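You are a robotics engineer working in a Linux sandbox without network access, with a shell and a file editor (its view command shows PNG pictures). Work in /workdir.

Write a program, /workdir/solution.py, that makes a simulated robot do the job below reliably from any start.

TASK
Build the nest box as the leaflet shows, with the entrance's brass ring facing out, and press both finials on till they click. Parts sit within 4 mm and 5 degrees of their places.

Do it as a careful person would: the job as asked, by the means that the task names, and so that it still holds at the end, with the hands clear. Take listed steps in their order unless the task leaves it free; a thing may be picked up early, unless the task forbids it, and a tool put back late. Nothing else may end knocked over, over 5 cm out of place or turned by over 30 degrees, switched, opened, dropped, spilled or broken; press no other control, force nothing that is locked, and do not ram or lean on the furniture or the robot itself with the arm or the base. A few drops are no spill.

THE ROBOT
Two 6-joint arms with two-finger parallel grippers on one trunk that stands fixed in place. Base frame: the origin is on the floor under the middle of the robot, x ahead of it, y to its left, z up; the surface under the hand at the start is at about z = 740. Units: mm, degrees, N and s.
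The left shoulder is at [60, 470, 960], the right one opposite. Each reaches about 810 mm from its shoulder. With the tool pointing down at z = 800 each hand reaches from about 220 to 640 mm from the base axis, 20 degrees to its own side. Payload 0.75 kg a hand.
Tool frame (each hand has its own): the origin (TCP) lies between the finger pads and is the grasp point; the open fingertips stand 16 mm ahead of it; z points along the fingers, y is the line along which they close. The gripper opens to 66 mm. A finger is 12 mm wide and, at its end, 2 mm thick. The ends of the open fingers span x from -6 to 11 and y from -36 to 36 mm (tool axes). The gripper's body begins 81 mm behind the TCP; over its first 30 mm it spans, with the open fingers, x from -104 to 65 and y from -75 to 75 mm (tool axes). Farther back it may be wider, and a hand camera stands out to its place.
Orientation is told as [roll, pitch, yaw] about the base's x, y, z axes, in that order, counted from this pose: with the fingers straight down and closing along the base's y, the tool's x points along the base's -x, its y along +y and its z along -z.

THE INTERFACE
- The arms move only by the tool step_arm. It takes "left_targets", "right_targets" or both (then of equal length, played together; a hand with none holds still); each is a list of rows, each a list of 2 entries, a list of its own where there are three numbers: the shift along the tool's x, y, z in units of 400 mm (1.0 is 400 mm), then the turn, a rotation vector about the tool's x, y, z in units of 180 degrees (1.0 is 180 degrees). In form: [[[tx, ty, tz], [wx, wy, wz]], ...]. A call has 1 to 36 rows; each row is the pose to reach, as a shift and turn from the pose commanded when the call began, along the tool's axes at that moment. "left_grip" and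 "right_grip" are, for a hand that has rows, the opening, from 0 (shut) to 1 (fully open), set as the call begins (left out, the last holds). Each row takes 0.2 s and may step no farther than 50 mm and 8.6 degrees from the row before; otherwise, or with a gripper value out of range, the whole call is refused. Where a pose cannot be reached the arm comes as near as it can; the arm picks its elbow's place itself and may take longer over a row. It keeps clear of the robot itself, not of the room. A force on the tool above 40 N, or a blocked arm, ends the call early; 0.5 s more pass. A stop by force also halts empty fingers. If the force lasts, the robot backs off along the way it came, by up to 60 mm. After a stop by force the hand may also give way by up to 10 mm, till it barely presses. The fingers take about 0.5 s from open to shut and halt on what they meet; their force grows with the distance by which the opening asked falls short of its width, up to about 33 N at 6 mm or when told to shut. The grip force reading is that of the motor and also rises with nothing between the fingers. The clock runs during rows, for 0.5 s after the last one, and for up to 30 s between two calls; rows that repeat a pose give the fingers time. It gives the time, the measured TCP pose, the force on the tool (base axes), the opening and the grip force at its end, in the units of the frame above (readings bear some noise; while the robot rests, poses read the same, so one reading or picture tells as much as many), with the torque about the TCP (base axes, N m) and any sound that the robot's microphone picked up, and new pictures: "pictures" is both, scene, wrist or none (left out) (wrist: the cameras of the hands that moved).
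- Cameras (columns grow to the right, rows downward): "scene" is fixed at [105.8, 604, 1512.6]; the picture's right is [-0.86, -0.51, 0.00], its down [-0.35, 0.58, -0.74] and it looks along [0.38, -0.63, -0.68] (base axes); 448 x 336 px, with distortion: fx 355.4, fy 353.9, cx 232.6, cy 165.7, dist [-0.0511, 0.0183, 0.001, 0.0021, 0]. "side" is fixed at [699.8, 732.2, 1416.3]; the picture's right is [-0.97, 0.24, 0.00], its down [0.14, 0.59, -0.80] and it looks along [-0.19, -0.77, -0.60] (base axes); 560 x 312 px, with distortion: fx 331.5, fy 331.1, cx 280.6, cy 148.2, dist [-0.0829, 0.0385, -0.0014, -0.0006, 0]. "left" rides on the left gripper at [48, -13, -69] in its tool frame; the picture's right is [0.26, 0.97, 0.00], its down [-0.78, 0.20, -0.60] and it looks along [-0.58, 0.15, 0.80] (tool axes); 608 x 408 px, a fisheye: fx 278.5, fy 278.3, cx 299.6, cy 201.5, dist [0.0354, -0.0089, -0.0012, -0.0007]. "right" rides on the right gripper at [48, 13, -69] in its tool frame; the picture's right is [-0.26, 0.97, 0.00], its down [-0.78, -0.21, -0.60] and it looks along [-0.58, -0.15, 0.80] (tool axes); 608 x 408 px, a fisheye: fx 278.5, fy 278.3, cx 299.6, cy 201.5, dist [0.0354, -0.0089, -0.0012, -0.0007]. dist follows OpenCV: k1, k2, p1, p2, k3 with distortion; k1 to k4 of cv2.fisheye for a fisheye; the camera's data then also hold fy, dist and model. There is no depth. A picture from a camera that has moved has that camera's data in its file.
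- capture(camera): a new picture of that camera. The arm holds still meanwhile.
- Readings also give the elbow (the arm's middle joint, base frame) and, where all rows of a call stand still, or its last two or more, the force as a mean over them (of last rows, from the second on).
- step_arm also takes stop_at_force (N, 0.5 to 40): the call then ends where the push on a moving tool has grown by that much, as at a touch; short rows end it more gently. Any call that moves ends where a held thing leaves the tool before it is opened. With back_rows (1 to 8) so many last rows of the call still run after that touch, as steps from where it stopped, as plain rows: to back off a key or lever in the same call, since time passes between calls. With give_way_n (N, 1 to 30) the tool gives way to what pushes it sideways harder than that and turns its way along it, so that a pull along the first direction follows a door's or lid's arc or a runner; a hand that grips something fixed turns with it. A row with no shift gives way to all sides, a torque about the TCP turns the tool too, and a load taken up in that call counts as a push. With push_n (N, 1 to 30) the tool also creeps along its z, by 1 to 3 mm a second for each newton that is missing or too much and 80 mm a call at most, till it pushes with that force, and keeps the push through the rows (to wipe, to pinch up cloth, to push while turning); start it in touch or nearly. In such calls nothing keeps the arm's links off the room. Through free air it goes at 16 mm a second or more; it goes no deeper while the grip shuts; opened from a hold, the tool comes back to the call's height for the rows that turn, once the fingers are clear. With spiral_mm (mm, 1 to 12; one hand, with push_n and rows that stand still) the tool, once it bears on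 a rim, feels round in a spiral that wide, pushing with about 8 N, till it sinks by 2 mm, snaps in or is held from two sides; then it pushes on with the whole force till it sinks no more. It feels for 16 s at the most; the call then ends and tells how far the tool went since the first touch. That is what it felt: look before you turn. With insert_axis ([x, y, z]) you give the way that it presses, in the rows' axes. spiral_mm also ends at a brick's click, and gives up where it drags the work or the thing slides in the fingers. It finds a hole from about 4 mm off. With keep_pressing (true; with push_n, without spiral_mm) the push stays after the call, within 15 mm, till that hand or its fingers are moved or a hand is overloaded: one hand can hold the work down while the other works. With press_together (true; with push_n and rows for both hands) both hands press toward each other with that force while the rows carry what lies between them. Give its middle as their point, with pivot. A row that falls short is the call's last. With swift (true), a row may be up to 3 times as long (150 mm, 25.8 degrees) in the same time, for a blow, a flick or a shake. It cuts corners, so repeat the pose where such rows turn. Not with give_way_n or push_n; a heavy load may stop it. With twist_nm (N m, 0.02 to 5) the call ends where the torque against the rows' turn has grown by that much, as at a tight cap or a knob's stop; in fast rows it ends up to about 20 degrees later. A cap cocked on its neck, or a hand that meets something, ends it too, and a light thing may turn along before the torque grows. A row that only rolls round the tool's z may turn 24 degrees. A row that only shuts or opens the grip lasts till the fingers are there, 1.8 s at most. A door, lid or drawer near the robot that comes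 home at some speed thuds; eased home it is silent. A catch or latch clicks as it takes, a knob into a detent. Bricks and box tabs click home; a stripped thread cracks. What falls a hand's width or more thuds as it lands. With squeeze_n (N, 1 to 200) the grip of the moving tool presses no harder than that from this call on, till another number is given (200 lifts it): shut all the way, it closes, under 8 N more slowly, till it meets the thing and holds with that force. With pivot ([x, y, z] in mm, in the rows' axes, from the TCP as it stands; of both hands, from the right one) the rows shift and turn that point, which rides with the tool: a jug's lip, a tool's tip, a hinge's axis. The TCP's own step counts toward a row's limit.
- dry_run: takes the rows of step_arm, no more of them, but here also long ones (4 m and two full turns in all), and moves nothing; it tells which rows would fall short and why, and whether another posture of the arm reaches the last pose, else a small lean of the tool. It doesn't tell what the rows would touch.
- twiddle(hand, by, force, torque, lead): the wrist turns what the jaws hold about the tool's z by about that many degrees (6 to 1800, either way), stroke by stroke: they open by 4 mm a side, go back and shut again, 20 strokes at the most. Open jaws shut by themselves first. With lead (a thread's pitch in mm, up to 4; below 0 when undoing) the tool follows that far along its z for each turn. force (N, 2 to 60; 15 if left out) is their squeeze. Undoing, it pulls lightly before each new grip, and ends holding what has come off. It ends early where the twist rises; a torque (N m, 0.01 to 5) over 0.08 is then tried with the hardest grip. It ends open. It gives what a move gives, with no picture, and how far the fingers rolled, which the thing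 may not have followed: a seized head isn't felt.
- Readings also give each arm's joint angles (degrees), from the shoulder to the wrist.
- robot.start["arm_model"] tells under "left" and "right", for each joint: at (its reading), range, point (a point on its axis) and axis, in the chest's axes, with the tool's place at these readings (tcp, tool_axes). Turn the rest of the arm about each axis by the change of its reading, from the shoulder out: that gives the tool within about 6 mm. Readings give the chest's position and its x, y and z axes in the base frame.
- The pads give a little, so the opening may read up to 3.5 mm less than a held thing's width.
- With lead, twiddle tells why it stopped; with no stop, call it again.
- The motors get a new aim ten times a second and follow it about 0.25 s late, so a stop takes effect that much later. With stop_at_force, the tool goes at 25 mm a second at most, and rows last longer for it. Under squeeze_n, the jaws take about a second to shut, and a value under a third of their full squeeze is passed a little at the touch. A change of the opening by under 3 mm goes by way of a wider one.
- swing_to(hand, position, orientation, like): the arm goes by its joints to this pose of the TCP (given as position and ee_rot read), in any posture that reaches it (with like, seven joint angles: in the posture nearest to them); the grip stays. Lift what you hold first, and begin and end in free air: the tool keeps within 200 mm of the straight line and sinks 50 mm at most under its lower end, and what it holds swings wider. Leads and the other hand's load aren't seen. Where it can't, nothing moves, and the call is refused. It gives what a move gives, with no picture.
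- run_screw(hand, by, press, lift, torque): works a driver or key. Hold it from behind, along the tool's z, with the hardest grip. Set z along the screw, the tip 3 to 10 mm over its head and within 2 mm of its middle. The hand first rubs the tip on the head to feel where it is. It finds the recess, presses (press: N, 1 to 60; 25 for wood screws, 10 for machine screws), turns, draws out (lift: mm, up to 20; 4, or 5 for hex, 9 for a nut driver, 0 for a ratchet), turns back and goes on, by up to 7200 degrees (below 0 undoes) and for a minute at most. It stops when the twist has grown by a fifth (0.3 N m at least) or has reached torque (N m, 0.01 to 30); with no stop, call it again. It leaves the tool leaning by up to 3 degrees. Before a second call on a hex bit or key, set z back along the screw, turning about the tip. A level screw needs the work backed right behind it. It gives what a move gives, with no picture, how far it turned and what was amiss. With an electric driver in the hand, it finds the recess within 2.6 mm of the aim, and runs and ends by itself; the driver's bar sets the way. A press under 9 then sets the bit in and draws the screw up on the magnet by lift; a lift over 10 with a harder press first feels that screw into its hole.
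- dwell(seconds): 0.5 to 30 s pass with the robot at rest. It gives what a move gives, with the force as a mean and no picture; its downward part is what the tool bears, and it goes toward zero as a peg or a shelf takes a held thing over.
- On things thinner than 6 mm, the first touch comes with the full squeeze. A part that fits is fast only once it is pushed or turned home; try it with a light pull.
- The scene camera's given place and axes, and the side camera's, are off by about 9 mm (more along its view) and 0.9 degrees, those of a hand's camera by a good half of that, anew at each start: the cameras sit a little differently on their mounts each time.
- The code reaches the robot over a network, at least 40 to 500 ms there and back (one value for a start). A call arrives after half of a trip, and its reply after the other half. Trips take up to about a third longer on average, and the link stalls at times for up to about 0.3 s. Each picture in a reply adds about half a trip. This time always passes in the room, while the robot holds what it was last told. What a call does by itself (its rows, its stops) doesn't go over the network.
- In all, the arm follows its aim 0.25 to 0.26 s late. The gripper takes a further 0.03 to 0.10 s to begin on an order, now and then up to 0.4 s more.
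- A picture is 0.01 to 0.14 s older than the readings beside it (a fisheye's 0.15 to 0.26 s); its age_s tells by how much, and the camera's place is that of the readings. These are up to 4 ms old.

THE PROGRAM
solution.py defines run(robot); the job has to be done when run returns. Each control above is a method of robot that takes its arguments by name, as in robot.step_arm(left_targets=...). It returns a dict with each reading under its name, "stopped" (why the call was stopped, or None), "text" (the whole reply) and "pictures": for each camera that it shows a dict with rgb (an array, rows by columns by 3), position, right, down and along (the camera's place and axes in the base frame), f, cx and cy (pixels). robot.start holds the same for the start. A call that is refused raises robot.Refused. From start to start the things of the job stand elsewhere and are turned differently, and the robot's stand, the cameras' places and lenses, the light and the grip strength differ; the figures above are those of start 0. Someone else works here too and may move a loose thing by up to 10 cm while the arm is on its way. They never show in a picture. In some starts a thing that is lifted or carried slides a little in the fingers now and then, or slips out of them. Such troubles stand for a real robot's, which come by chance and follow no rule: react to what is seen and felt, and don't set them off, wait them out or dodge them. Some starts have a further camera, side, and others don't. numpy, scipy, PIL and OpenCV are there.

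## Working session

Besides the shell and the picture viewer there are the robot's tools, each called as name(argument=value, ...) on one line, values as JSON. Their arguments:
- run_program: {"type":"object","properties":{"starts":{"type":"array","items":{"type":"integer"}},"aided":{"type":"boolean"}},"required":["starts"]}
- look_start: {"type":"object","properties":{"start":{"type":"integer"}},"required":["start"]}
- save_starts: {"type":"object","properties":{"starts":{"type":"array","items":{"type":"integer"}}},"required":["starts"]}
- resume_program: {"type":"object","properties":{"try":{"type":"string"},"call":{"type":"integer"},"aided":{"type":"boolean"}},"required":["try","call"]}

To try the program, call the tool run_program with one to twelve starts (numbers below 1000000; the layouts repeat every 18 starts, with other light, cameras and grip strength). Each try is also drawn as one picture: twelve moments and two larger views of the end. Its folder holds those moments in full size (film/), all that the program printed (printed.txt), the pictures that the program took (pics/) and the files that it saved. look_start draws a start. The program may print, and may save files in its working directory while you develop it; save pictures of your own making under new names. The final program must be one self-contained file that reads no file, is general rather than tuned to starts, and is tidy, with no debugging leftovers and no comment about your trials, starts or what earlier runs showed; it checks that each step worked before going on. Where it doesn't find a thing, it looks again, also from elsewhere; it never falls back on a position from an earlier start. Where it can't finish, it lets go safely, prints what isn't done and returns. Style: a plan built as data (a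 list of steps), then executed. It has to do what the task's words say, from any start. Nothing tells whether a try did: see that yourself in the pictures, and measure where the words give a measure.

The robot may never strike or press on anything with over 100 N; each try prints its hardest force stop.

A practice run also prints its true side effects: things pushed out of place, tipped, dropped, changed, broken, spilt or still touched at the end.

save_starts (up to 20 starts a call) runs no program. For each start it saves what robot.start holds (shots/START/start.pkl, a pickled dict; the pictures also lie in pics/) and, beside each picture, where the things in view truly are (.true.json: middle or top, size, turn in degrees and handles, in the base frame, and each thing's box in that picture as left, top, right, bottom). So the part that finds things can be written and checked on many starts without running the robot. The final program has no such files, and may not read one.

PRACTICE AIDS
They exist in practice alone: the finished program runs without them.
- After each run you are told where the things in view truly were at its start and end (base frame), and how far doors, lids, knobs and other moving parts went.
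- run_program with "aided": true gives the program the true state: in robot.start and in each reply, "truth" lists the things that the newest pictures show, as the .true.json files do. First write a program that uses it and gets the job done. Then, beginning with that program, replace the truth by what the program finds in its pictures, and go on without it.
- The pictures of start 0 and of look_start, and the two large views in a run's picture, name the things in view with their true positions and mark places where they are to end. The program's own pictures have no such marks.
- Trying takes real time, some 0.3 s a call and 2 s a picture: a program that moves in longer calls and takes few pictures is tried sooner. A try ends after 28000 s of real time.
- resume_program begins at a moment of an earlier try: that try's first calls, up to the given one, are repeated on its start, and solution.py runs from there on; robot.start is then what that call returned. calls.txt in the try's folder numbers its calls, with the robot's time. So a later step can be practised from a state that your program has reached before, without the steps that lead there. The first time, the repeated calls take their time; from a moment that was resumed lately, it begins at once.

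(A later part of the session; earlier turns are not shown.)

```bash
cd /workdir; cat src/a_head.py src/b_shape.py
```

```text
"""Builds the nest box. Lengths are in mm, angles in degrees, poses are 4 x 4 matrices."""
import collections
import contextlib
import itertools
import math

import cv2
import numpy as np
from scipy.spatial import ConvexHull, cKDTree

TABLE, OPEN = 740.0, 66.0
DOWN = np.diag([-1.0, 1.0, -1.0])
UP = np.array([0.0, 0.0, 1.0])


class Trouble(Exception):
    """A step did not work out."""


class Hopeless(Trouble):
    """A step did not work out, and another try would not help."""


# ---------------------------------------------------------------- geometry

def norm(v):
    return np.linalg.norm(v, axis=-1)


def unit(v):
    v = np.asarray(v, float)
    return v / (norm(v)[..., None] + 1e-12)


def turn(vector):
    return cv2.Rodrigues(np.radians(np.asarray(vector, float)))[0]


def turn_of(R):
    return np.degrees(cv2.Rodrigues(np.ascontiguousarray(R[:3, :3]))[0].ravel())


def rx(angle):
    c, s = math.cos(math.radians(angle)), math.sin(math.radians(angle))
    return np.array([[1, 0, 0], [0, c, -s], [0, s, c]])


def ry(angle):
    c, s = math.cos(math.radians(angle)), math.sin(math.radians(angle))
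    return np.array([[c, 0, s], [0, 1, 0], [-s, 0, c]])


def rz(angle):
    c, s = math.cos(math.radians(angle)), math.sin(math.radians(angle))
    return np.array([[c, -s, 0], [s, c, 0], [0, 0, 1]])


def pose(place=(0, 0, 0), R=None):
    T = np.eye(4)
    T[:3, 3] = place
    if R is not None:
        T[:3, :3] = R
    return T


def inv(T):
    return pose(-T[:3, :3].T @ T[:3, 3], T[:3, :3].T)


def apply(T, points):
    return np.asarray(points, float) @ T[:3, :3].T + T[:3, 3]


def shifted(T, by):
    return pose(by) @ T


def nudge(twist):
    return pose(twist[:3], turn(twist[3:]))


def twist_of(T):
    return np.concatenate([T[:3, 3], turn_of(T)])


def adjoint(T):
    """Takes a small twist from the frame T to the frame that T is given in."""
    A = np.zeros((6, 6))
    A[:3, :3] = A[3:, 3:] = T[:3, :3]
    A[:3, 3:] = np.radians(np.cross(T[:3, 3], T[:3, :3].T).T)
    return A


def blend(A, B, part):
    return pose(A[:3, 3] + part * (B[:3, 3] - A[:3, 3]), A[:3, :3] @ turn(part * turn_of(inv(A) @ B)))


def yaw_of(T):
    return math.degrees(math.atan2(T[1, 0], T[0, 0]))


def tilt_of(T):
    return math.degrees(math.acos(min(1.0, T[2, 2])))


def circle(centre, axis, radius, count):
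    axis = unit(axis)
    u = unit(np.cross(axis, [1, 0, 0] if abs(axis[0]) < 0.9 else [0, 1, 0]))
    angle = np.arange(count)[:, None] * 2 * math.pi / count
    return np.asarray(centre, float) + radius * (np.cos(angle) * u + np.sin(angle) * np.cross(axis, u))


# ---------------------------------------------------------------- shapes

class Shape:
    """Convex solids, which hide and collide, with the sharp edges and turned profiles that a camera sees."""

    def __init__(self, pale=False):
        self.hulls, self.lines, self.turned, self.pale = [], [], [], pale

    def solid(self, corners):
        self.hulls.append(np.asarray(corners, float))
        return self

    def path(self, points, closed=True):
        points = np.asarray(points, float)
        self.lines += list(zip(points, np.roll(points, -1, 0)))[:None if closed else -1]
        return self

    def prism(self, outline, low, high, axes=(0, 1, 2), solid=True, edges=True, upright=None):
        ends = np.zeros((2, len(outline), 3))
        ends[:, :, list(axes[:2])] = outline
        ends[:, :, axes[2]] = [[low], [high]]
        if solid:
            self.solid(np.vstack(ends))
        if edges:
            self.path(ends[0]).path(ends[1])
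            self.lines += [(ends[0, i], ends[1, i]) for i in upright or range(len(outline))]
        return self

    def box(self, low, high, **how):
        outline = [(low[0], low[1]), (high[0], low[1]), (high[0], high[1]), (low[0], high[1])]
        return self.prism(outline, low[2], high[2], **how)

    def ring(self, centre, axis, radius, count=12):
        return self.path(circle(centre, axis, radius / math.cos(math.pi / count / 1.2), count))

    def lathe(self, origin, axis, profile, rims=()):
        origin, axis = np.asarray(origin, float), unit(axis)
        for (r0, h0), (r1, h1) in zip(profile, profile[1:]):
            if h1 != h0:
                self.turned.append((origin + axis * h0, origin + axis * h1, r0, r1))
                self.solid(np.vstack([circle(origin + axis * h, axis, r, 8) for r, h in ((r0, h0), (r1, h1))]))
        for i in rims:
            self.ring(origin + axis * profile[i][1], axis, profile[i][0])
        return self

    def join(self, other, T):
        self.hulls += [apply(T, corners) for corners in other.hulls]
        self.lines += list(apply(T, other.lines))
        return self

    def finish(self, spacing=9.0):
        planes, skin = [], []
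        for corners in self.hulls:
            hull = ConvexHull(corners)
            planes.append(hull.equations[np.unique(hull.equations.round(4), axis=0, return_index=True)[1]])
            for i, j in zip(*np.nonzero(hull.neighbors > np.arange(len(hull.neighbors))[:, None])):
                if hull.equations[i, :3] @ hull.equations[hull.neighbors[i, j], :3] < 0.99:
                    a, b = corners[np.delete(hull.simplices[i], j)]
                    skin.append(np.linspace(a, b, 2 + int(norm(b - a) / spacing)))
        skin = np.vstack(skin)
        self.skin = skin[np.unique((skin / 3).round(), axis=0, return_index=True)[1]]
        self.planes = np.vstack(planes)
        self.first = np.cumsum([0] + [len(p) for p in planes])[:-1]
        self.corners = np.vstack(self.hulls)
        self.low, self.high = self.corners.min(0), self.corners.max(0)
        self.middle, self.radius = (self.low + self.high) / 2, norm(self.high - self.low) / 2
        self.lines = np.array(self.lines).reshape(-1, 2, 3)
        return self

    def edges(self, eye):
        """The sharp edges, and the outlines of the turned pieces as seen from eye."""
        lines = [self.lines]
        for a, b, r0, r1 in self.turned:
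            axis = unit(b - a)
            up = (eye - a) @ axis
            out = eye - a - up * axis
            cos = (r0 + (r1 - r0) / norm(b - a) * up) / (norm(out) + 1e-9)
            for sign in (-1, 1):
                n = unit(out) * cos + sign * np.cross(axis, unit(out)) * math.sqrt(max(0.0, 1 - cos * cos))
                lines.append([[a + r0 * n, b + r1 * n]] if abs(cos) < 0.98 else [[a, a]])
        return np.vstack(lines)

    def outline(self, eye, step):
        """Points on the edges, step radians apart, with their tangents and the number of their edge."""
        lines = self.edges(eye)
        span = lines[:, 1] - lines[:, 0]
        length = norm(span)
        count = np.maximum(1, np.round(length / (step * norm(lines.mean(1) - eye)))).astype(int) * (length > 0.1)
        edge = np.repeat(np.arange(len(lines)), count)
        part = (np.arange(len(edge)) - (np.cumsum(count) - count)[edge] + 0.5) / count[edge]
        return lines[edge, 0] + span[edge] * part[:, None], unit(span[edge]), edge

    def clearness(self, eye, points, tangents):
        """How plainly each edge point shows: a pale shape's lengthwise edges hardly do unless they bound it."""
        if not self.pale:
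            return np.ones(len(points))
        beyond, aside = eye + 2 * (points - eye), 2 * unit(np.cross(points - eye, tangents))
        inner = self.hides(eye, beyond + aside) & self.hides(eye, beyond - aside)
        return np.where(inner & (np.abs(tangents[:, 0]) > 0.999), 0.1, 1.0)

    def hides(self, eye, points, margin=-0.25):
        """Which of the points lie behind this shape."""
        ray = points - eye
        ray[np.abs(ray) < 1e-9] = 1e-9
        a, b = (self.low - 1 - abs(margin) - eye) / ray, (self.high + 1 + abs(margin) - eye) / ray
        near = np.minimum(a, b).max(1).clip(0) < np.maximum(a, b).min(1).clip(None, 1)
        if near.any():
            rate = ray[near] @ self.planes[:, :3].T
            rate[np.abs(rate) < 1e-9] = 1e-9
            t = (margin - self.planes[:, :3] @ eye - self.planes[:, 3]) / rate
            enter = np.maximum.reduceat(np.where(rate < 0, t, 0.0), self.first, axis=1)
            leave = np.minimum.reduceat(np.where(rate > 0, t, 1.0), self.first, axis=1)
            near[near] = (enter.clip(0) < leave.clip(None, 1)).any(1)
        return near

    def gap(self, points, within=30.0):
        """About how far the nearest of the points lies outside this shape, up to within."""
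        outside = np.maximum(self.low - points, points - self.high).max(1)
        near = outside < within
        if not near.any():
            return within
        heights = np.maximum.reduceat(points[near] @ self.planes[:, :3].T + self.planes[:, 3], self.first, axis=1)
        return min(within, np.maximum(heights.min(1), outside[near]).min())


def cut_corners(half_x, low, high, cut):
    return [(cut - half_x, low), (half_x - cut, low), (half_x, low + cut), (half_x, high - cut),
            (half_x - cut, high), (cut - half_x, high), (-half_x, high - cut), (-half_x, low + cut)]


PITCH = 56.0
CORNERS = [(PITCH, PITCH), (-PITCH, PITCH), (-PITCH, -PITCH), (PITCH, -PITCH)]


def floor_shape():
    shape = Shape().prism(cut_corners(80, -80, 80, 4), 0, 18)
    for x, y in CORNERS:
        shape.path([(x + u, y + v, 18) for u, v in ((8, 8), (8, -8), (-8, -8), (-8, 8))])
    return shape


def post_shape():
    """The origin is at the shoulder; the grooves face +x and +y."""
    w, d = 4.3, 8.0
    outline = [(-14, -14), (14, -14), (14, -w), (d, -w), (d, w), (14, w),
               (14, 14), (w, 14), (w, d), (-w, d), (-w, 14), (-14, 14)]
    shape = Shape().prism(outline, 0, 140, solid=False, upright=[0, 1, 2, 5, 6, 7, 10, 11])
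    for high in ((d, d), (14, -w), (-w, 14)):
        shape.box((-14, -14, 0), (*high, 140), edges=False)
    shape.box((w, w, 0), (14, 14, 140), edges=False).box((-7.7, -7.7, -16), (7.7, 7.7, 0), edges=False)
    for x, y in itertools.product((-7.7, 7.7), repeat=2):
        shape.path([(x, y, 0), (x, y, -14)], False)
    return shape.lathe((0, 0, 140), UP, [(3.9, 0), (3.9, 9.5), (2.2, 12)], rims=[0])


def wall_shape(entrance):
    """The brass ring is on the -y face."""
    shape = Shape().prism(cut_corners(47.5, 0, 139, 1.5), -4, 4, axes=(0, 2, 1), upright=[1, 2, 3, 4, 5, 6, 7, 0])
    if entrance:
        shape.ring((0, -4.3, 102), (0, 1, 0), 25.3, 24)
        for y in (-4, 4):
            shape.ring((0, y, 102), (0, 1, 0), 13.5, 16).ring((0, y, 60), (0, 1, 0), 3.9)
    return shape


def gable_shape():
    shape = Shape().prism([(-70, 0), (70, 0), (70, 16), (15, 71), (-15, 71), (-70, 16)], -12, 12, axes=(0, 2, 1))
    shape.lathe((0, 0, 71), UP, [(3.85, 0), (3.85, 29), (2.6, 32)], rims=[0])
    for side in (1, -1):
        shape.lathe((side * 53.9, 0, 32.1), (side, 0, 1), [(3.8, 0), (3.8, 12), (2, 15)], rims=[0])
    return shape


ROOF_HOLE = 55.0


def roof_shape():
    shape = Shape().box((-88, -5, 0), (88, 5, 110))
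    for x, y in itertools.product((-PITCH, PITCH), (-5, 5)):
        shape.ring((x, y, ROOF_HOLE), (0, 1, 0), 4)
    return shape


def ridge_shape():
    outline = [(-14, 0), (14, 0), (23, 9.2), (23, 12.8), (14, 22), (-14, 22), (-23, 12.8), (-23, 9.2)]
    shape = Shape(pale=True).prism(outline, -88, 88, axes=(1, 2, 0))
    return shape.ring((-PITCH, 0, 22), UP, 3.9).ring((PITCH, 0, 22), UP, 3.9)


def finger_shape(side):
    """A finger whose tip lies at y = 0."""
    def mirrored(points):
        return np.array(points, float) * [1, side, 1]
    tip = [(8, 0.2, 15.5), (-2, 0.2, 15.5), (8, 1.9, 15.5), (-2, 1.9, 15.5)]
    shape = Shape().solid(mirrored(tip + [(-27.1, 7.1, -55), (19.2, 6, -40), (19.2, 25.8, -40), (-24, 20, -55),
                                          (15, 7, -55), (15, 27, -55)]))
    shape.solid(mirrored(np.vstack([circle((19.9, y, -49.4), (0, 1, 0), 8, 8) for y in (6, 27)])))
    shape.solid(mirrored(list(itertools.product((-20, 22), (8, 30), (-82, -55)))))
    return shape.path(mirrored([(-19.6, 5.0, -34), tip[1], tip[0]]), False).path(
        mirrored([tip[2], (16.7, 20.4, -27.5)]), False)


def palm_shape():
    shape = Shape().box((-32, -62, -135), (32, 62, -81), edges=False)
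    shape.box((-104, -30, -140), (-30, 30, -81), edges=False).box((30, -32, -105), (65, 32, -72), edges=False)
    return shape.box((-35, -35, -235), (35, 35, -135), edges=False)


SHAPES = {name: shape.finish() for name, shape in {
    'floor': floor_shape(), 'post': post_shape(), 'wall': wall_shape(False), 'entrance': wall_shape(True),
    'gable': gable_shape(), 'roof': roof_shape(), 'ridge': ridge_shape(),
    'finial': Shape().lathe((0, 0, 0), UP, [(10.6, 0), (10.6, 11.5), (6, 13.7), (11.7, 20.7), (9.9, 27.9), (0.5, 33)],
                            rims=[0, 1, 3, 4]),
    'perch': Shape().lathe((0, 0, 0), (-1, 0, 0), [(2.4, -16), (3.6, -14), (3.6, 0), (6.6, 0), (6.6, 30), (4.5, 34)],
                           rims=[0, 3, 5]),
    'post rack': Shape().box((-125, -25, 0), (125, 25, 20)),
    'wall rack': Shape().box((-55, -96, 0), (55, 96, 28)),
    'roof rack': Shape().box((-60, -47, 0), (60, 47, 28)),
    'leaflet': Shape().prism([(-80, 0), (120, 0), (80, 270), (72, 270)], -220, 220, axes=(0, 2, 1), edges=False),
    'finger+': finger_shape(1), 'finger-': finger_shape(-1), 'palm': palm_shape(),
    'link': Shape().box((-28, -28, -20), (28, 28, 310), edges=False),
}.items()}
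```

```bash
cd /workdir; cat src/c_kin.py src/d_world.py
```

```text
# ---------------------------------------------------------------- the arms' geometry

UPPER, BEND, FORE, HAND = math.hypot(300, 60), math.degrees(math.atan2(60, 300)), 300.0, 199.8
LOWEST = np.array([-170.0, -95.0, 36.0, -165.0, 16.0, -168.0])
HIGHEST = np.array([170.0, 67.0, 170.0, 165.0, 121.0, 168.0])
LEVER = np.array([9.0, 9.0, 7.0, 3.0, 3.5, 1.5])
ARM_DOUBT = np.array([3, 3, 2, 0.3, 0.3, 0.3] + [1.5, 1.2, 1.2, 2, 2, 2] + [0.25] * 3 + [4, 4, 4, 0.3, 0.3, 0.3]
                     + [0.45, 0.45, 0.45, 0.1, 0.1, 0.1])
BASE, ZERO, SAG, MOUNT, WOBBLE = slice(0, 6), slice(6, 12), slice(12, 15), slice(15, 21), slice(21, 27)


class Arm:
    """Joint angles are those of the motors; error holds what parts the true hand and its camera from them."""

    def __init__(self, name, start, first):
        self.name, self.side = name, -1.0 if name == 'left' else 1.0
        self.shoulder = np.array([60.0, -470.0 * self.side, 960.0])
        self.slot = slice(first, first + len(ARM_DOUBT))
        self.error = np.zeros(len(ARM_DOUBT))
        self.lens = inv(self.read_pose(start)) @ camera_pose(start['pictures'][name])
        self.read(start)
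        self.held = self.grip = None
        self.command, self.heading = self.q.copy(), np.zeros(6)
        self.table_tone = np.log([115.0, 118.0, 108.0])

    def read_pose(self, reply):
        roll, pitch, yaw = reply[self.name + '_ee_rot']
        return pose(reply[self.name + '_position'], rz(yaw) @ ry(pitch) @ rx(roll) @ DOWN)

    def read(self, reply):
        read = np.array(reply[self.name + '_joint angles'])[[0, 1, 3, 4, 5, 6]]
        q = self.solve_plain(self.read_pose(reply))
        self.q = q if (np.abs(q - read) < 1.5).all() else read
        self.width = reply[self.name + '_gripper_width']
        self.force = np.array(reply.get(self.name + '_mean force', reply[self.name + '_force']))

    def chain(self, q):
        """The joints' places and axes, and the tool's pose, for a flawless arm."""
        A = rz(self.side * q[0])
        elbow = self.shoulder + A @ ry(q[1] + BEND)[:, 2] * UPPER
        B = A @ ry(q[1] + q[2])
        wrist = elbow + B[:, 2] * FORE
        C = B @ rz(self.side * q[3]) @ ry(q[4])
        places = np.array([self.shoulder, self.shoulder, elbow, wrist, wrist, wrist])
        axes = np.array([self.side * UP, A[:, 1], A[:, 1], self.side * B[:, 2], C[:, 1], self.side * C[:, 2]])
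        return places, axes, pose(wrist + C[:, 2] * HAND, C @ rz(self.side * q[5]))

    def solve_plain(self, T):
        """The joint angles of a flawless arm for one pose or many; not a number where out of reach."""
        w = T[..., :3, 3] - HAND * T[..., :3, 2] - self.shoulder
        d = norm(w)
        d = np.where((d > 50) & (d < UPPER + FORE - 0.5), d, np.nan)
        heading, lean = np.arctan2(w[..., 1], w[..., 0]), np.arccos(w[..., 2] / d)
        upper = lean - np.arccos((UPPER ** 2 + d * d - FORE ** 2) / (2 * UPPER * d)) - math.radians(BEND)
        fore = lean + np.arccos((FORE ** 2 + d * d - UPPER ** 2) / (2 * FORE * d))
        c, s, cf, sf = (f(angle)[..., None] for angle in (heading, fore) for f in (np.cos, np.sin))
        out, y = c * T[..., 0, :3] + s * T[..., 1, :3], c * T[..., 1, :3] - s * T[..., 0, :3]
        x, z = cf * out - sf * T[..., 2, :3], sf * out + cf * T[..., 2, :3]
        q = [self.side * heading, upper, fore - upper, self.side * np.arctan2(y[..., 2], x[..., 2]),
             np.arccos(z[..., 2].clip(-1, 1)), self.side * np.arctan2(z[..., 1], -z[..., 0])]
        return np.degrees(np.stack(q, -1))

    @staticmethod
    def loads(q):
        """How much the arm's weight bends each of three joints."""
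        q = np.radians(q)
        upper, fore = np.sin(q[..., 1] + math.radians(BEND)), np.sin(q[..., 1] + q[..., 2])
        hand = np.sin(q[..., 1] + q[..., 2] + q[..., 4])
        L = np.zeros(q.shape + (3,))
        L[..., 1, 0], L[..., 2, 1], L[..., 4, 2] = 0.8 * upper + 0.5 * fore + 0.1 * hand, fore + 0.2 * hand, hand
        return L

    def offsets(self, q):
        return self.error[ZERO] + self.loads(q) @ self.error[SAG]

    def stand(self):
        return pose(self.shoulder) @ nudge(self.error[BASE]) @ pose(-self.shoulder)

    def tool(self, q=None):
        q = self.q if q is None else q
        return self.stand() @ self.chain(q + self.offsets(q))[2] @ nudge(self.error[WOBBLE])

    def mount(self):
        return self.lens @ nudge(self.error[MOUNT])

    def camera(self, q=None):
        return self.tool(q) @ self.mount()

    def solve_all(self, T):
        """The motor angles that truly bring the tool to each pose."""
        q = self.solve_plain(inv(self.stand()) @ T @ inv(nudge(self.error[WOBBLE])))
        return q - self.offsets(q)

    def solve(self, T, spare=0.0):
        q = self.solve_all(T)
        return q if ((q >= LOWEST + spare) & (q <= HIGHEST - spare)).all() else None

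    @staticmethod
    def outreach(q):
        """How far the wrist is from the shoulder's upright axis; close to it the arm may flip over."""
        return UPPER * np.sin(np.radians(q[..., 1] + BEND)) + FORE * np.sin(np.radians(q[..., 1] + q[..., 2]))

    def strain(self, T):
        """For each pose, a price that rises near the joints' limits and is endless past them."""
        q = self.solve_all(T)
        room = np.minimum(q - LOWEST, HIGHEST - q)
        price = (1 - room / [20, 10, 28, 25, 18, 25]).clip(0) ** 2 @ [10, 10, 10, 10, 6, 10] + np.abs(q[..., 3]) / 90
        return np.where((room > 2).all(-1) & (self.outreach(q) > 100), price, np.inf)

    def rates(self, q, about):
        """How a degree of each joint shifts the point about and turns the tool, in the base's axes."""
        places, axes, _ = self.chain(q + self.offsets(q))
        return np.vstack([np.radians(np.cross(axes, about - places)).T, axes.T])

    def sway(self, size):
        """How the tool's twist in the base frame follows from the state."""
        J = np.zeros((6, size))
        own = J[:, self.slot]
        own[:, BASE], own[:, ZERO] = adjoint(pose(self.shoulder)), self.rates(self.q, np.zeros(3))
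        own[:, SAG], own[:, WOBBLE] = own[:, ZERO] @ self.loads(self.q), adjoint(self.tool())
        return J

    def hand(self, T, width):
        return [(SHAPES['finger+'], T @ pose((0, width / 2, 0))), (SHAPES['finger-'], T @ pose((0, -width / 2, 0))),
                (SHAPES['palm'], T)]

    def links(self, q):
        places, axes, _ = self.chain(q + self.offsets(q))
        along = unit(np.diff(places[1:4], axis=0))
        return [(SHAPES['link'], pose(p, np.array([np.cross(axes[1], z), axes[1], z]).T))
                for p, z in zip(places[1:3], along)]

    def bulk(self, q, width):
        return self.hand(self.tool(q), width) + self.links(q)


def aim(place, heading, tilt=0.0, roll=0.0):
    """A tool pose whose fingers lean from straight down toward heading; roll 180 puts the camera on top."""
    return pose(place, rz(heading) @ ry(-tilt) @ DOWN @ rz(roll))


# ---------------------------------------------------------------- pictures

def camera_pose(picture):
    u, _, vt = np.linalg.svd(np.array([picture['right'], picture['down'], picture['along']], float).T)
    return pose(picture['position'], u @ vt)


class Shot:
    """A picture from a hand's fisheye camera."""

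    def __init__(self, picture):
        self.rgb, self.k = picture['rgb'], picture['dist']
        self.focal = np.array([picture['f'], picture['fy']])
        self.centre = np.array([picture['cx'], picture['cy']])
        self.size = np.array(self.rgb.shape[1::-1])
        self.image = cv2.GaussianBlur(self.rgb.astype(np.float32), (0, 0), 0.6)
        self.image = 16 * np.sqrt(self.image + 20)
        self.blurred = {}

    def project(self, points):
        k = self.k
        r = np.hypot(points[..., 0], points[..., 1]) + 1e-9
        t = np.arctan2(r, points[..., 2])
        s = np.minimum(t * t, 2.0)
        scale = t * (1 + s * (k[0] + s * (k[1] + s * (k[2] + s * k[3])))) / r
        return points[..., :2] * scale[..., None] * self.focal + self.centre

    def rays(self, pixels):
        k = self.k
        flat = (np.asarray(pixels, float) - self.centre) / self.focal
        t = d = norm(flat) + 1e-9
        for _ in range(6):
            s = t * t
            t = d / (1 + s * (k[0] + s * (k[1] + s * (k[2] + s * k[3]))))
        return np.concatenate([flat * (np.sin(t) / d)[..., None], np.cos(t)[..., None]], -1)

    def inside(self, pixels):
        return ((pixels > 4) & (pixels < self.size - 5)).all(-1) & (norm(pixels - self.centre) < 292)

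    @staticmethod
    def sample(image, pixels):
        return cv2.remap(image, pixels.astype(np.float32), None, cv2.INTER_LINEAR)

    def grain(self, blur):
        """The edges' directions as doubled angles, as long as the edge is clear."""
        if not self.blurred:
            gx, gy = cv2.Sobel(self.image, -1, 1, 0) / 8, cv2.Sobel(self.image, -1, 0, 1) / 8
            power = (gx * gx + gy * gy).sum(2) + 50
            self.blurred[0] = np.dstack([(gx * gx - gy * gy).sum(2) / power, 2 * (gx * gy).sum(2) / power])
        if blur not in self.blurred:
            self.blurred[blur] = cv2.GaussianBlur(self.blurred[0], (0, 0), blur)
        return self.blurred[blur]

    def crossings(self, pixels, normals, reach):
        """The offsets and strengths of the three clearest edges across each pixel."""
        steps = np.arange(-reach - 1, reach + 1.01, 0.5)
        line = pixels[:, None] + normals[:, None] * steps[:, None]
        along = (normals[:, ::-1] * [1.3, -1.3])[:, None]
        profile = sum(self.sample(self.image, line + k * along) for k in (-1, 0, 1)) / 3
        slope = norm(profile[:, 2:] - profile[:, :-2])
        a, b, c = slope[:, :-2], slope[:, 1:-1], slope[:, 2:]
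        strength = np.where((b > a) & (b >= c) & (b > 3), b, 0)
        offset = steps[2:-2] + 0.25 * (a - c) / np.minimum(a - 2 * b + c, -1e-6)
        best = np.argsort(-strength, 1)[:, :3]
        return np.take_along_axis(offset, best, 1), np.take_along_axis(strength, best, 1)


class Trace:
    """The visible edge points of one shape in one picture, and how they move with its twist in the camera's frame."""

    def __init__(self, shot, shape, T, screens, step):
        points, tangents, self.edge = shape.outline(inv(T)[:3, 3], step)
        self.clear = shape.clearness(inv(T)[:3, 3], points, tangents)
        points, tangents = apply(T, points), tangents @ T[:3, :3].T
        self.pixels = shot.project(points)
        along = shot.project(points + 0.1 * tangents) - self.pixels
        keep = shot.inside(self.pixels) & (norm(along) * norm(points) > 0.02 * shot.focal[0]) & (norm(points) > 35)
        for screen, back, margin in screens:
            if keep.any():
                keep[keep] = ~screen.hides(back[:3, 3], apply(back, points[keep]), margin)
        self.points, self.pixels = points[keep], self.pixels[keep]
        self.edge, self.clear = self.edge[keep], self.clear[keep]
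        self.normals = unit(along[keep, ::-1] * [-1, 1])
        flow = np.stack([shot.project(self.points + d) - self.pixels for d in 0.01 * np.eye(3)], -1) / 0.01
        self.flow = np.concatenate([flow, np.radians(np.cross(self.points[:, None], flow))], -1)
        self.rate = np.einsum('ni,nij->nj', self.normals, self.flow)
        self.weight = self.clear ** 0.5 / (1 + np.bincount(self.edge, minlength=1)[self.edge] / 5.0)

    def __len__(self):
        return len(self.edge)

    def spread(self, doubt):
        """By how many pixels the edges may be off, given the twist's covariance."""
        return math.sqrt(max(0.0, np.percentile(((self.rate @ doubt) * self.rate).sum(1), 85)))

    def match(self, moved, width):
        miss = self.offsets - moved[:, None]
        trust = self.strengths ** 2 / (self.strengths ** 2 + 50) / (1 + (miss / width) ** 2) ** 2
        rows, best = np.arange(len(miss)), trust.argmax(1)
        return self.offsets[rows, best], trust[rows, best] * self.weight


def root(covariance):
    values, vectors = np.linalg.eigh(covariance)
    return vectors * np.sqrt(values.clip(0))


def sweep(shot, traces, doubt, spread):
    """Searches the twist, drawn from the covariance doubt, that lays the traces on the picture's edges."""
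    pick = slice(None, None, 1 + sum(map(len, traces)) // 350)
    pixels, normals, flow = (np.concatenate([getattr(t, key) for t in traces])[pick]
                             for key in ('pixels', 'normals', 'flow'))
    doubled = np.stack([normals[:, 0] ** 2 - normals[:, 1] ** 2, 2 * normals[:, 0] * normals[:, 1]], -1)
    scale = root(doubt)
    flow = (flow.reshape(-1, 6) @ scale).T.astype(np.float32)
    random = np.random.default_rng(0)
    best, size = np.zeros((1, 6)), 1.3
    while True:
        blur = 4 if size * spread > 8 else 2 if size * spread > 2.5 else 1
        count = 700 if len(best) > 1 else int(min(4000, 500 + 200 * spread))
        tries = best[random.integers(len(best), size=count)] + size * random.normal(size=(count, 6))
        tries[:len(best)] = best
        places = (tries.astype(np.float32) @ flow).reshape(count, -1, 2) + pixels.astype(np.float32)
        seen = shot.sample(shot.grain(blur), places).reshape(count, -1) @ doubled.ravel().astype(np.float32)
        score = seen / len(pixels) * blur ** 0.7 - 0.004 * (tries ** 2).sum(1)
        best = tries[np.argsort(-score)[:12]]
        if size * spread < 0.8:
            return scale @ best[0]
        size *= 0.55


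# ---------------------------------------------------------------- what is where

ON_TABLE = np.array([1, 1, 0.02, 0.01, 0.01, 1])
SLIP, SLIDE = np.array([1.5, 0.15, 1.5, 0.8, 2.0, 0.8]), np.array([4.0, 0.1, 4.0, 1.2, 6.0, 1.2])
PLAY, POST_PLAY = [0.7, 0.7, 0.6, 0.4, 0.4, 0.5], [0.2, 0.2, 0.3, 0.7, 0.7, 0.6]
PAD = np.array([3.0, 0.0, 8.0])

# How a body may have moved if less than enough of it is found: each guess is a shift and a doubt in the frame about.
Question = collections.namedtuple('Question', 'body enough about guesses')


class Marks(collections.namedtuple('Marks', 'fit seen found sought', defaults=(0.0, 0, 0.0, 0.0))):
    """Of the edge points that should be seen, the share fit is; found and sought count them, short edges favoured."""

    @property
    def surplus(self):
        """How much more was found than chance gives."""
        return self.found - 0.3 * self.sought


def found_doubt(kind):
    return ON_TABLE * [2.5, 2.5, 1, 1, 1, 130 / SHAPES[kind].radius]


def level_frame(body):
    return inv(body.pose()) @ pose(body.middle())


def pad_frame(part):
    return inv(part.local) @ pose(PAD)


def shoved(body, sizes=(5, 14)):
    """Has the body been pushed along the table?"""
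    return Question(body, 0.68, level_frame(body), [(0 * UP, ON_TABLE * [k, k, 1, 1, 1, k / 2.5]) for k in sizes])


def settled(body):
    """Has the body come to rest a little off its place?"""
    return Question(body, 0.55, level_frame(body), [(0 * UP, np.array([2, 2, 5, 1, 1, 1]) * k) for k in (1, 2)])


def slid(part, enough=0.85):
< truncated lines 316-319 >
...h, pad_frame(part), [(back + way, SLIDE) for way in shifts] + [(0 * UP, 2.2 * SLIDE)])


def strayed(part):
    """The questions to ask of a part that is about to be taken."""
    if part.carrier():
        return [slid(part)]
    return [shoved(part.holder), settled(part)] if part.holder else [shoved(part, [5])]


class Body:
    """A thing whose pose is given in its holder's frame: the room, an arm's tool or another body."""

    def __init__(self, kind, first):
        self.kind, self.shape, self.slot = kind, SHAPES[kind], slice(first, first + 6)
        self.holder, self.local = None, np.eye(4)
        self.marks, self.home, self.origin, self.lost = Marks(), None, None, False

    @property
    def fit(self):
        return self.marks.fit

    def pose(self):
        if self.holder is None:
            return self.local
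        return (self.holder.tool() if isinstance(self.holder, Arm) else self.holder.pose()) @ self.local

    def middle(self):
        return apply(self.pose(), self.shape.middle)

    def carrier(self):
        return self.holder.carrier() if isinstance(self.holder, Body) else self.holder

    def sway(self, size):
        J = np.zeros((6, size)) if self.holder is None else self.holder.sway(size)
        J[:, self.slot] = adjoint(self.pose())
        return J


class World:
    """A Kalman filter over the arms' errors and the bodies' poses, fed by edges in the hands' pictures."""

    def __init__(self, start):
        self.arms = [Arm(name, start, i * len(ARM_DOUBT)) for i, name in enumerate(('left', 'right'))]
        self.forget()

    def forget(self):
        self.cov = np.diag(np.tile(ARM_DOUBT, 2) ** 2)
        self.bodies, self.table = [], None
        for arm in self.arms:
            arm.error = np.zeros(len(ARM_DOUBT))

    def other(self, arm):
        return self.arms[arm is self.arms[0]]

    def of_kind(self, *kinds):
        return [body for body in self.bodies if body.kind in kinds]

    def add(self, kind, local, doubt, holder=None):
        body = Body(kind, len(self.cov))
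        self.cov = np.pad(self.cov, (0, 6))
        self.bodies.append(body)
        self.put(body, local, doubt, holder)
        return body

    def put(self, body, local, doubt, holder=None, about=None):
        body.local, body.holder = local, holder
        self.cov[body.slot], self.cov[:, body.slot] = 0, 0
        self.loosen(body, doubt, about)

    def lay(self, body, T):
        """Notes that the body rests on the table about at T."""
        self.put(body, T, np.zeros(6))
        self.loosen(body, found_doubt(body.kind), level_frame(body))

    def loosen(self, body, doubt, about=None):
        """Adds doubt, given in the frame about that rides with the body."""
        A = np.eye(6) if about is None else adjoint(about)
        self.cov[body.slot, body.slot] += A @ np.diag(np.square(doubt)) @ A.T

    def relabel(self, body, kind, yaw):
        body.kind, body.shape = kind, SHAPES[kind]
        self.reframe(body, pose(R=rz(yaw)))

    def reframe(self, body, T):
        """Counts the body's pose from its frame T on."""
        A = adjoint(inv(T))
        body.local = body.local @ T
        self.cov[body.slot] = A @ self.cov[body.slot]
        self.cov[:, body.slot] = self.cov[:, body.slot] @ A.T

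    def hand_over(self, body, holder):
        """Gives the body a new holder and leaves it where it is."""
        size, T = len(self.cov), body.pose()
        J = body.sway(size) - (0 if holder is None else holder.sway(size))
        F = np.eye(size)
        F[body.slot] = adjoint(inv(T)) @ J
        self.cov = F @ self.cov @ F.T
        body.holder, body.local = holder, np.eye(4)
        body.local = inv(body.pose()) @ T

    def read(self, reply):
        for arm in self.arms:
            before = arm.q
            arm.read(reply)
            keep = math.exp(-np.abs(arm.q - before).max() / 25 - 0.03)
            arm.error[WOBBLE] *= keep
            self.fade(np.r_[arm.slot][WOBBLE], keep, ARM_DOUBT[WOBBLE])

    def fade(self, rows, keep, doubt):
        self.cov[rows] *= keep
        self.cov[:, rows] *= keep
        self.cov[rows, rows] += (1 - keep ** 2) * np.square(doubt)

    def jostle(self, head, keep=0.5):
        """After a touch the body may have moved a little, and each part fitted to it lies anywhere in its play."""
        self.loosen(head, ON_TABLE * [0.6, 0.6, 0, 0, 0, 0.3])
        for body in self.family(head):
            if body.home is not None:
                body.local = blend(body.home, body.local, keep)
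                self.fade(np.r_[body.slot], keep, POST_PLAY if body.kind == 'post' else PLAY)

    def state(self):
        return [arm.error for arm in self.arms], [body.local for body in self.bodies]

    def set_state(self, state, change):
        for arm, error in zip(self.arms, state[0]):
            arm.error = error + change[arm.slot]
        for body, local in zip(self.bodies, state[1]):
            body.local = local @ nudge(change[body.slot])

    def link(self, arm, body):
        """How the body's twist in the arm's camera frame follows from the state; None stands for the room."""
        size = len(self.cov)
        J = (0 if body is None else body.sway(size)) - arm.sway(size)
        J = adjoint(inv(arm.camera())) @ J
        J[:, arm.slot][:, MOUNT] -= np.eye(6)
        return J

    def screens(self, arm, camera=None):
        """All that may hide something from the arm's camera."""
        other, C = self.other(arm), arm.camera() if camera is None else camera
        things = [(body.shape, body.pose(), -0.25) for body in self.bodies]
        things += [(shape, T, 1.0) for shape, T in arm.hand(C @ inv(arm.mount()), arm.width)[:2]]
        things += [(shape, T, 2.0) for shape, T in other.bulk(other.q, other.width)]
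        return [(shape, inv(T) @ C, margin) for shape, T, margin in things]

    def hidden(self, arm, points, camera=None):
        C = arm.camera() if camera is None else camera
        local = apply(inv(C), points)
        return np.any([shape.hides(back[:3, 3], apply(back, local), margin)
                       for shape, back, margin in self.screens(arm, C)], 0)

    def traces(self, arm, shot, bodies, step=0.014):
        back, screens, found = inv(arm.camera()), self.screens(arm), {}
        for body in bodies:
            if isinstance(body, Body):
                found[body] = Trace(shot, body.shape, back @ body.pose(), screens, step)
            else:
                shape, T = arm.hand(inv(arm.mount()), arm.width)[body]
                found[body] = Trace(shot, shape, T, [s for s in screens if s[2] < 0 or s[2] > 1], 2 * step)
        return {body: trace for body, trace in found.items() if len(trace) >= 8}

    def adjust(self, arm, shot, bodies, known, guess, widths):
        """Fits the state to the edges of these bodies (0 and 1 are the arm's fingers), starting from guess."""
        state, size = self.state(), len(self.cov)
        change, cov, traces = guess, self.cov, {}
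        for width in widths:
            self.set_state(state, change)
            traces = self.traces(arm, shot, bodies)
            if not traces:
                break
            links = {body: self.link(arm, body if isinstance(body, Body) else arm) for body in traces}
            discount_crowded(list(traces.values()), known)
            for trace in traces.values():
                trace.offsets, trace.strengths = shot.crossings(trace.pixels, trace.normals, max(3, int(3 * width)))
            start = change
            for _ in range(4):
                H, g = np.zeros((size, size)), np.zeros(size)
                for body, trace in traces.items():
                    A = links[body]
                    moved = trace.rate @ (A @ (change - start))
                    offset, trust = trace.match(moved, width)
                    weighted = trace.rate.T * trust / max(0.5, 0.5 * width) ** 2
                    H += A.T @ (weighted @ trace.rate) @ A
                    g += A.T @ (weighted @ offset)
                    near = ((np.abs(trace.offsets - moved[:, None]) < 1) & (trace.strengths > 4)).any(1)
                    trace.marks = Marks(np.average(near, weights=trace.clear), len(trace),
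                                        near @ trace.weight, trace.weight.sum())
                cov = np.linalg.solve(np.eye(size) + self.cov @ H, self.cov)
                change = cov @ (g + H @ start)
        self.set_state(state, np.zeros(size))
        return change, (cov + cov.T) / 2, traces

    def see(self, arm, shot, bodies=None, known=()):
        """Takes in a picture of these bodies, or of all, and gives each its marks."""
        state, change, cov = self.state(), np.zeros(len(self.cov)), self.cov
        bodies = bodies or [0, 1] + self.bodies
        traces = self.traces(arm, shot, bodies, 0.025)
        links = {body: self.link(arm, body if isinstance(body, Body) else arm) for body in traces}
        room = self.link(arm, None)
        fingers = [body for body in (0, 1) if body in traces]
        standing = [body for body in traces if body not in fingers and body.carrier() is None
                    and traces[body].spread((links[body] - room) @ cov @ (links[body] - room).T) < 4]
        things = [body for body in traces if body not in fingers]
        families = [[body for body in things if head in (body, body.holder)] for head in self.bodies]
        groups = [fingers, standing] + [family for family in families if len(family) > 1] + [[body] for body in things]
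        for group in filter(None, groups):
            A = links[max(group, key=lambda body: len(traces[body]))]
            doubt = A @ cov @ A.T
            spread = np.median([traces[body].spread(doubt) for body in group])
            if spread > 1.2:
                self.set_state(state, change)
                now = list(self.traces(arm, shot, group, 0.02).values())
                if now:
                    twist = sweep(shot, now, doubt, spread)
                    info = sum(t.rate.T @ t.rate / len(t) for t in now) * 8
                    gain = cov @ A.T @ np.linalg.solve(np.eye(6) + info @ doubt, info)
                    change = change + cov @ A.T @ np.linalg.solve(doubt + 1e-6 * np.eye(6), twist)
                    cov = cov - gain @ A @ cov
        self.set_state(state, np.zeros(len(cov)))
        change, cov, traces = self.adjust(arm, shot, list(traces), known, change, (2.0, 1.2, 0.8))
        good = [body for body, trace in traces.items() if trace.marks.fit >= 0.5]
        for body in set(bodies) - {0, 1}:
            body.marks = traces[body].marks if body in traces else Marks()
        if len(good) < len(traces):
            change, cov, _ = self.adjust(arm, shot, good, known, change, (1.2, 0.8))
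        if good:
            self.set_state(state, change)
            self.cov = cov
        return [traces[body] for body in good]

    def snapshot(self):
        return self.state(), self.cov.copy(), [body.marks for body in self.bodies]

    def restore(self, state, cov, marks):
        self.set_state(state, np.zeros(len(cov)))
        self.cov = cov.copy()
        for body, its in zip(self.bodies, marks):
            body.marks = its

    def family(self, head):
        return [body for body in self.bodies if head in (body, body.holder)]

    def clarity(self, head):
        """The marks of a body and all that sits on it, taken together."""
        marks = np.array([body.marks for body in self.family(head)])
        return Marks(marks[:, 0] @ marks[:, 1] / max(1, marks[:, 1].sum()), *marks[:, 1:].sum(0))

    def merit(self, body, prior):
        """How well the body's edges were found, less a price for straying from the prior."""
        step = twist_of(inv(prior[0][1][self.bodies.index(body)]) @ body.local)
        surprise = step @ np.linalg.solve(prior[1][body.slot, body.slot] + 1e-3 * np.eye(6), step)
        return self.clarity(body).surplus - 0.5 * max(0.0, surprise - 5)

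    def suppose(self, snapshot, question, guess):
        self.restore(*snapshot)
        body, about = question.body, question.about
        body.local = body.local @ about @ pose(guess[0]) @ inv(about)
        self.loosen(body, guess[1], about)
        return self.snapshot()

    def weigh(self, arm, shot, questions, witness):
        """Takes in a picture. For each question, the guess that suits the picture best is kept, or none. Before a part
        counts as moved in the other hand, that hand's camera has its say too: witness takes its picture."""
        prior, other = self.snapshot(), self.other(arm)
        self.see(arm, shot)
        for question in questions:
            head, family = question.body, self.family(question.body)
            marks, unmoved = self.clarity(head), self.snapshot()
            if self.merit(head, prior) > (question.enough - 0.3) * marks.sought or marks.seen < 15:
                continue
            self.restore(*prior)
            known = self.see(arm, shot, [0, 1] + [body for body in self.bodies if body not in family])
            rest = self.snapshot()
            self.see(arm, shot, family, known)
            merits, outcomes = [self.merit(head, rest)], [(None, unmoved)]
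            for guess in question.guesses:
                supposed = self.suppose(rest, question, guess)
                self.see(arm, shot, family, known)
                if self.clarity(head).fit > 0.55:
                    merits.append(self.merit(head, supposed) - 3.5 - 0.03 * marks.sought)
                    outcomes.append((guess, self.snapshot()))
            if np.argmax(merits) and head.holder is other:
                second = witness(other)
                for number, (_, outcome) in enumerate(outcomes):
                    self.restore(*outcome)
                    self.see(other, second, [0, 1, head])
                    merits[number] += head.marks.surplus
            guess, outcome = outcomes[np.argmax(merits)]
            if guess:
                prior = self.suppose(prior, question, guess)
            self.restore(*outcome)


def discount_crowded(traces, known):
    """Edges that run side by side within a few pixels blur into each other and count for little, as do those that
    the known traces account for; of edges that coincide only one counts."""
    pixels, normals = (np.concatenate([getattr(t, key) for t in [*traces, *known]]) for key in ('pixels', 'normals'))
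    edge = np.concatenate([t.edge + 1000 * k for k, t in enumerate([*traces, *known])])
    i, j = cKDTree(pixels).query_pairs(4.0, output_type='ndarray').T
    across = np.abs(((pixels[j] - pixels[i]) * normals[i]).sum(1))
    close = (edge[i] != edge[j]) & (np.abs((normals[i] * normals[j]).sum(1)) > 0.85) & (across < 3)
    clear = np.ones(len(edge))
    clear[j[close]] = clear[i[close & ((across > 0.7) | (edge[j] >= 1000 * len(traces)))]] = 0.1
    for trace, part in zip(traces, np.split(clear, np.cumsum([len(t) for t in traces]))):
        trace.clear, trace.weight = trace.clear * part, trace.weight * part
```

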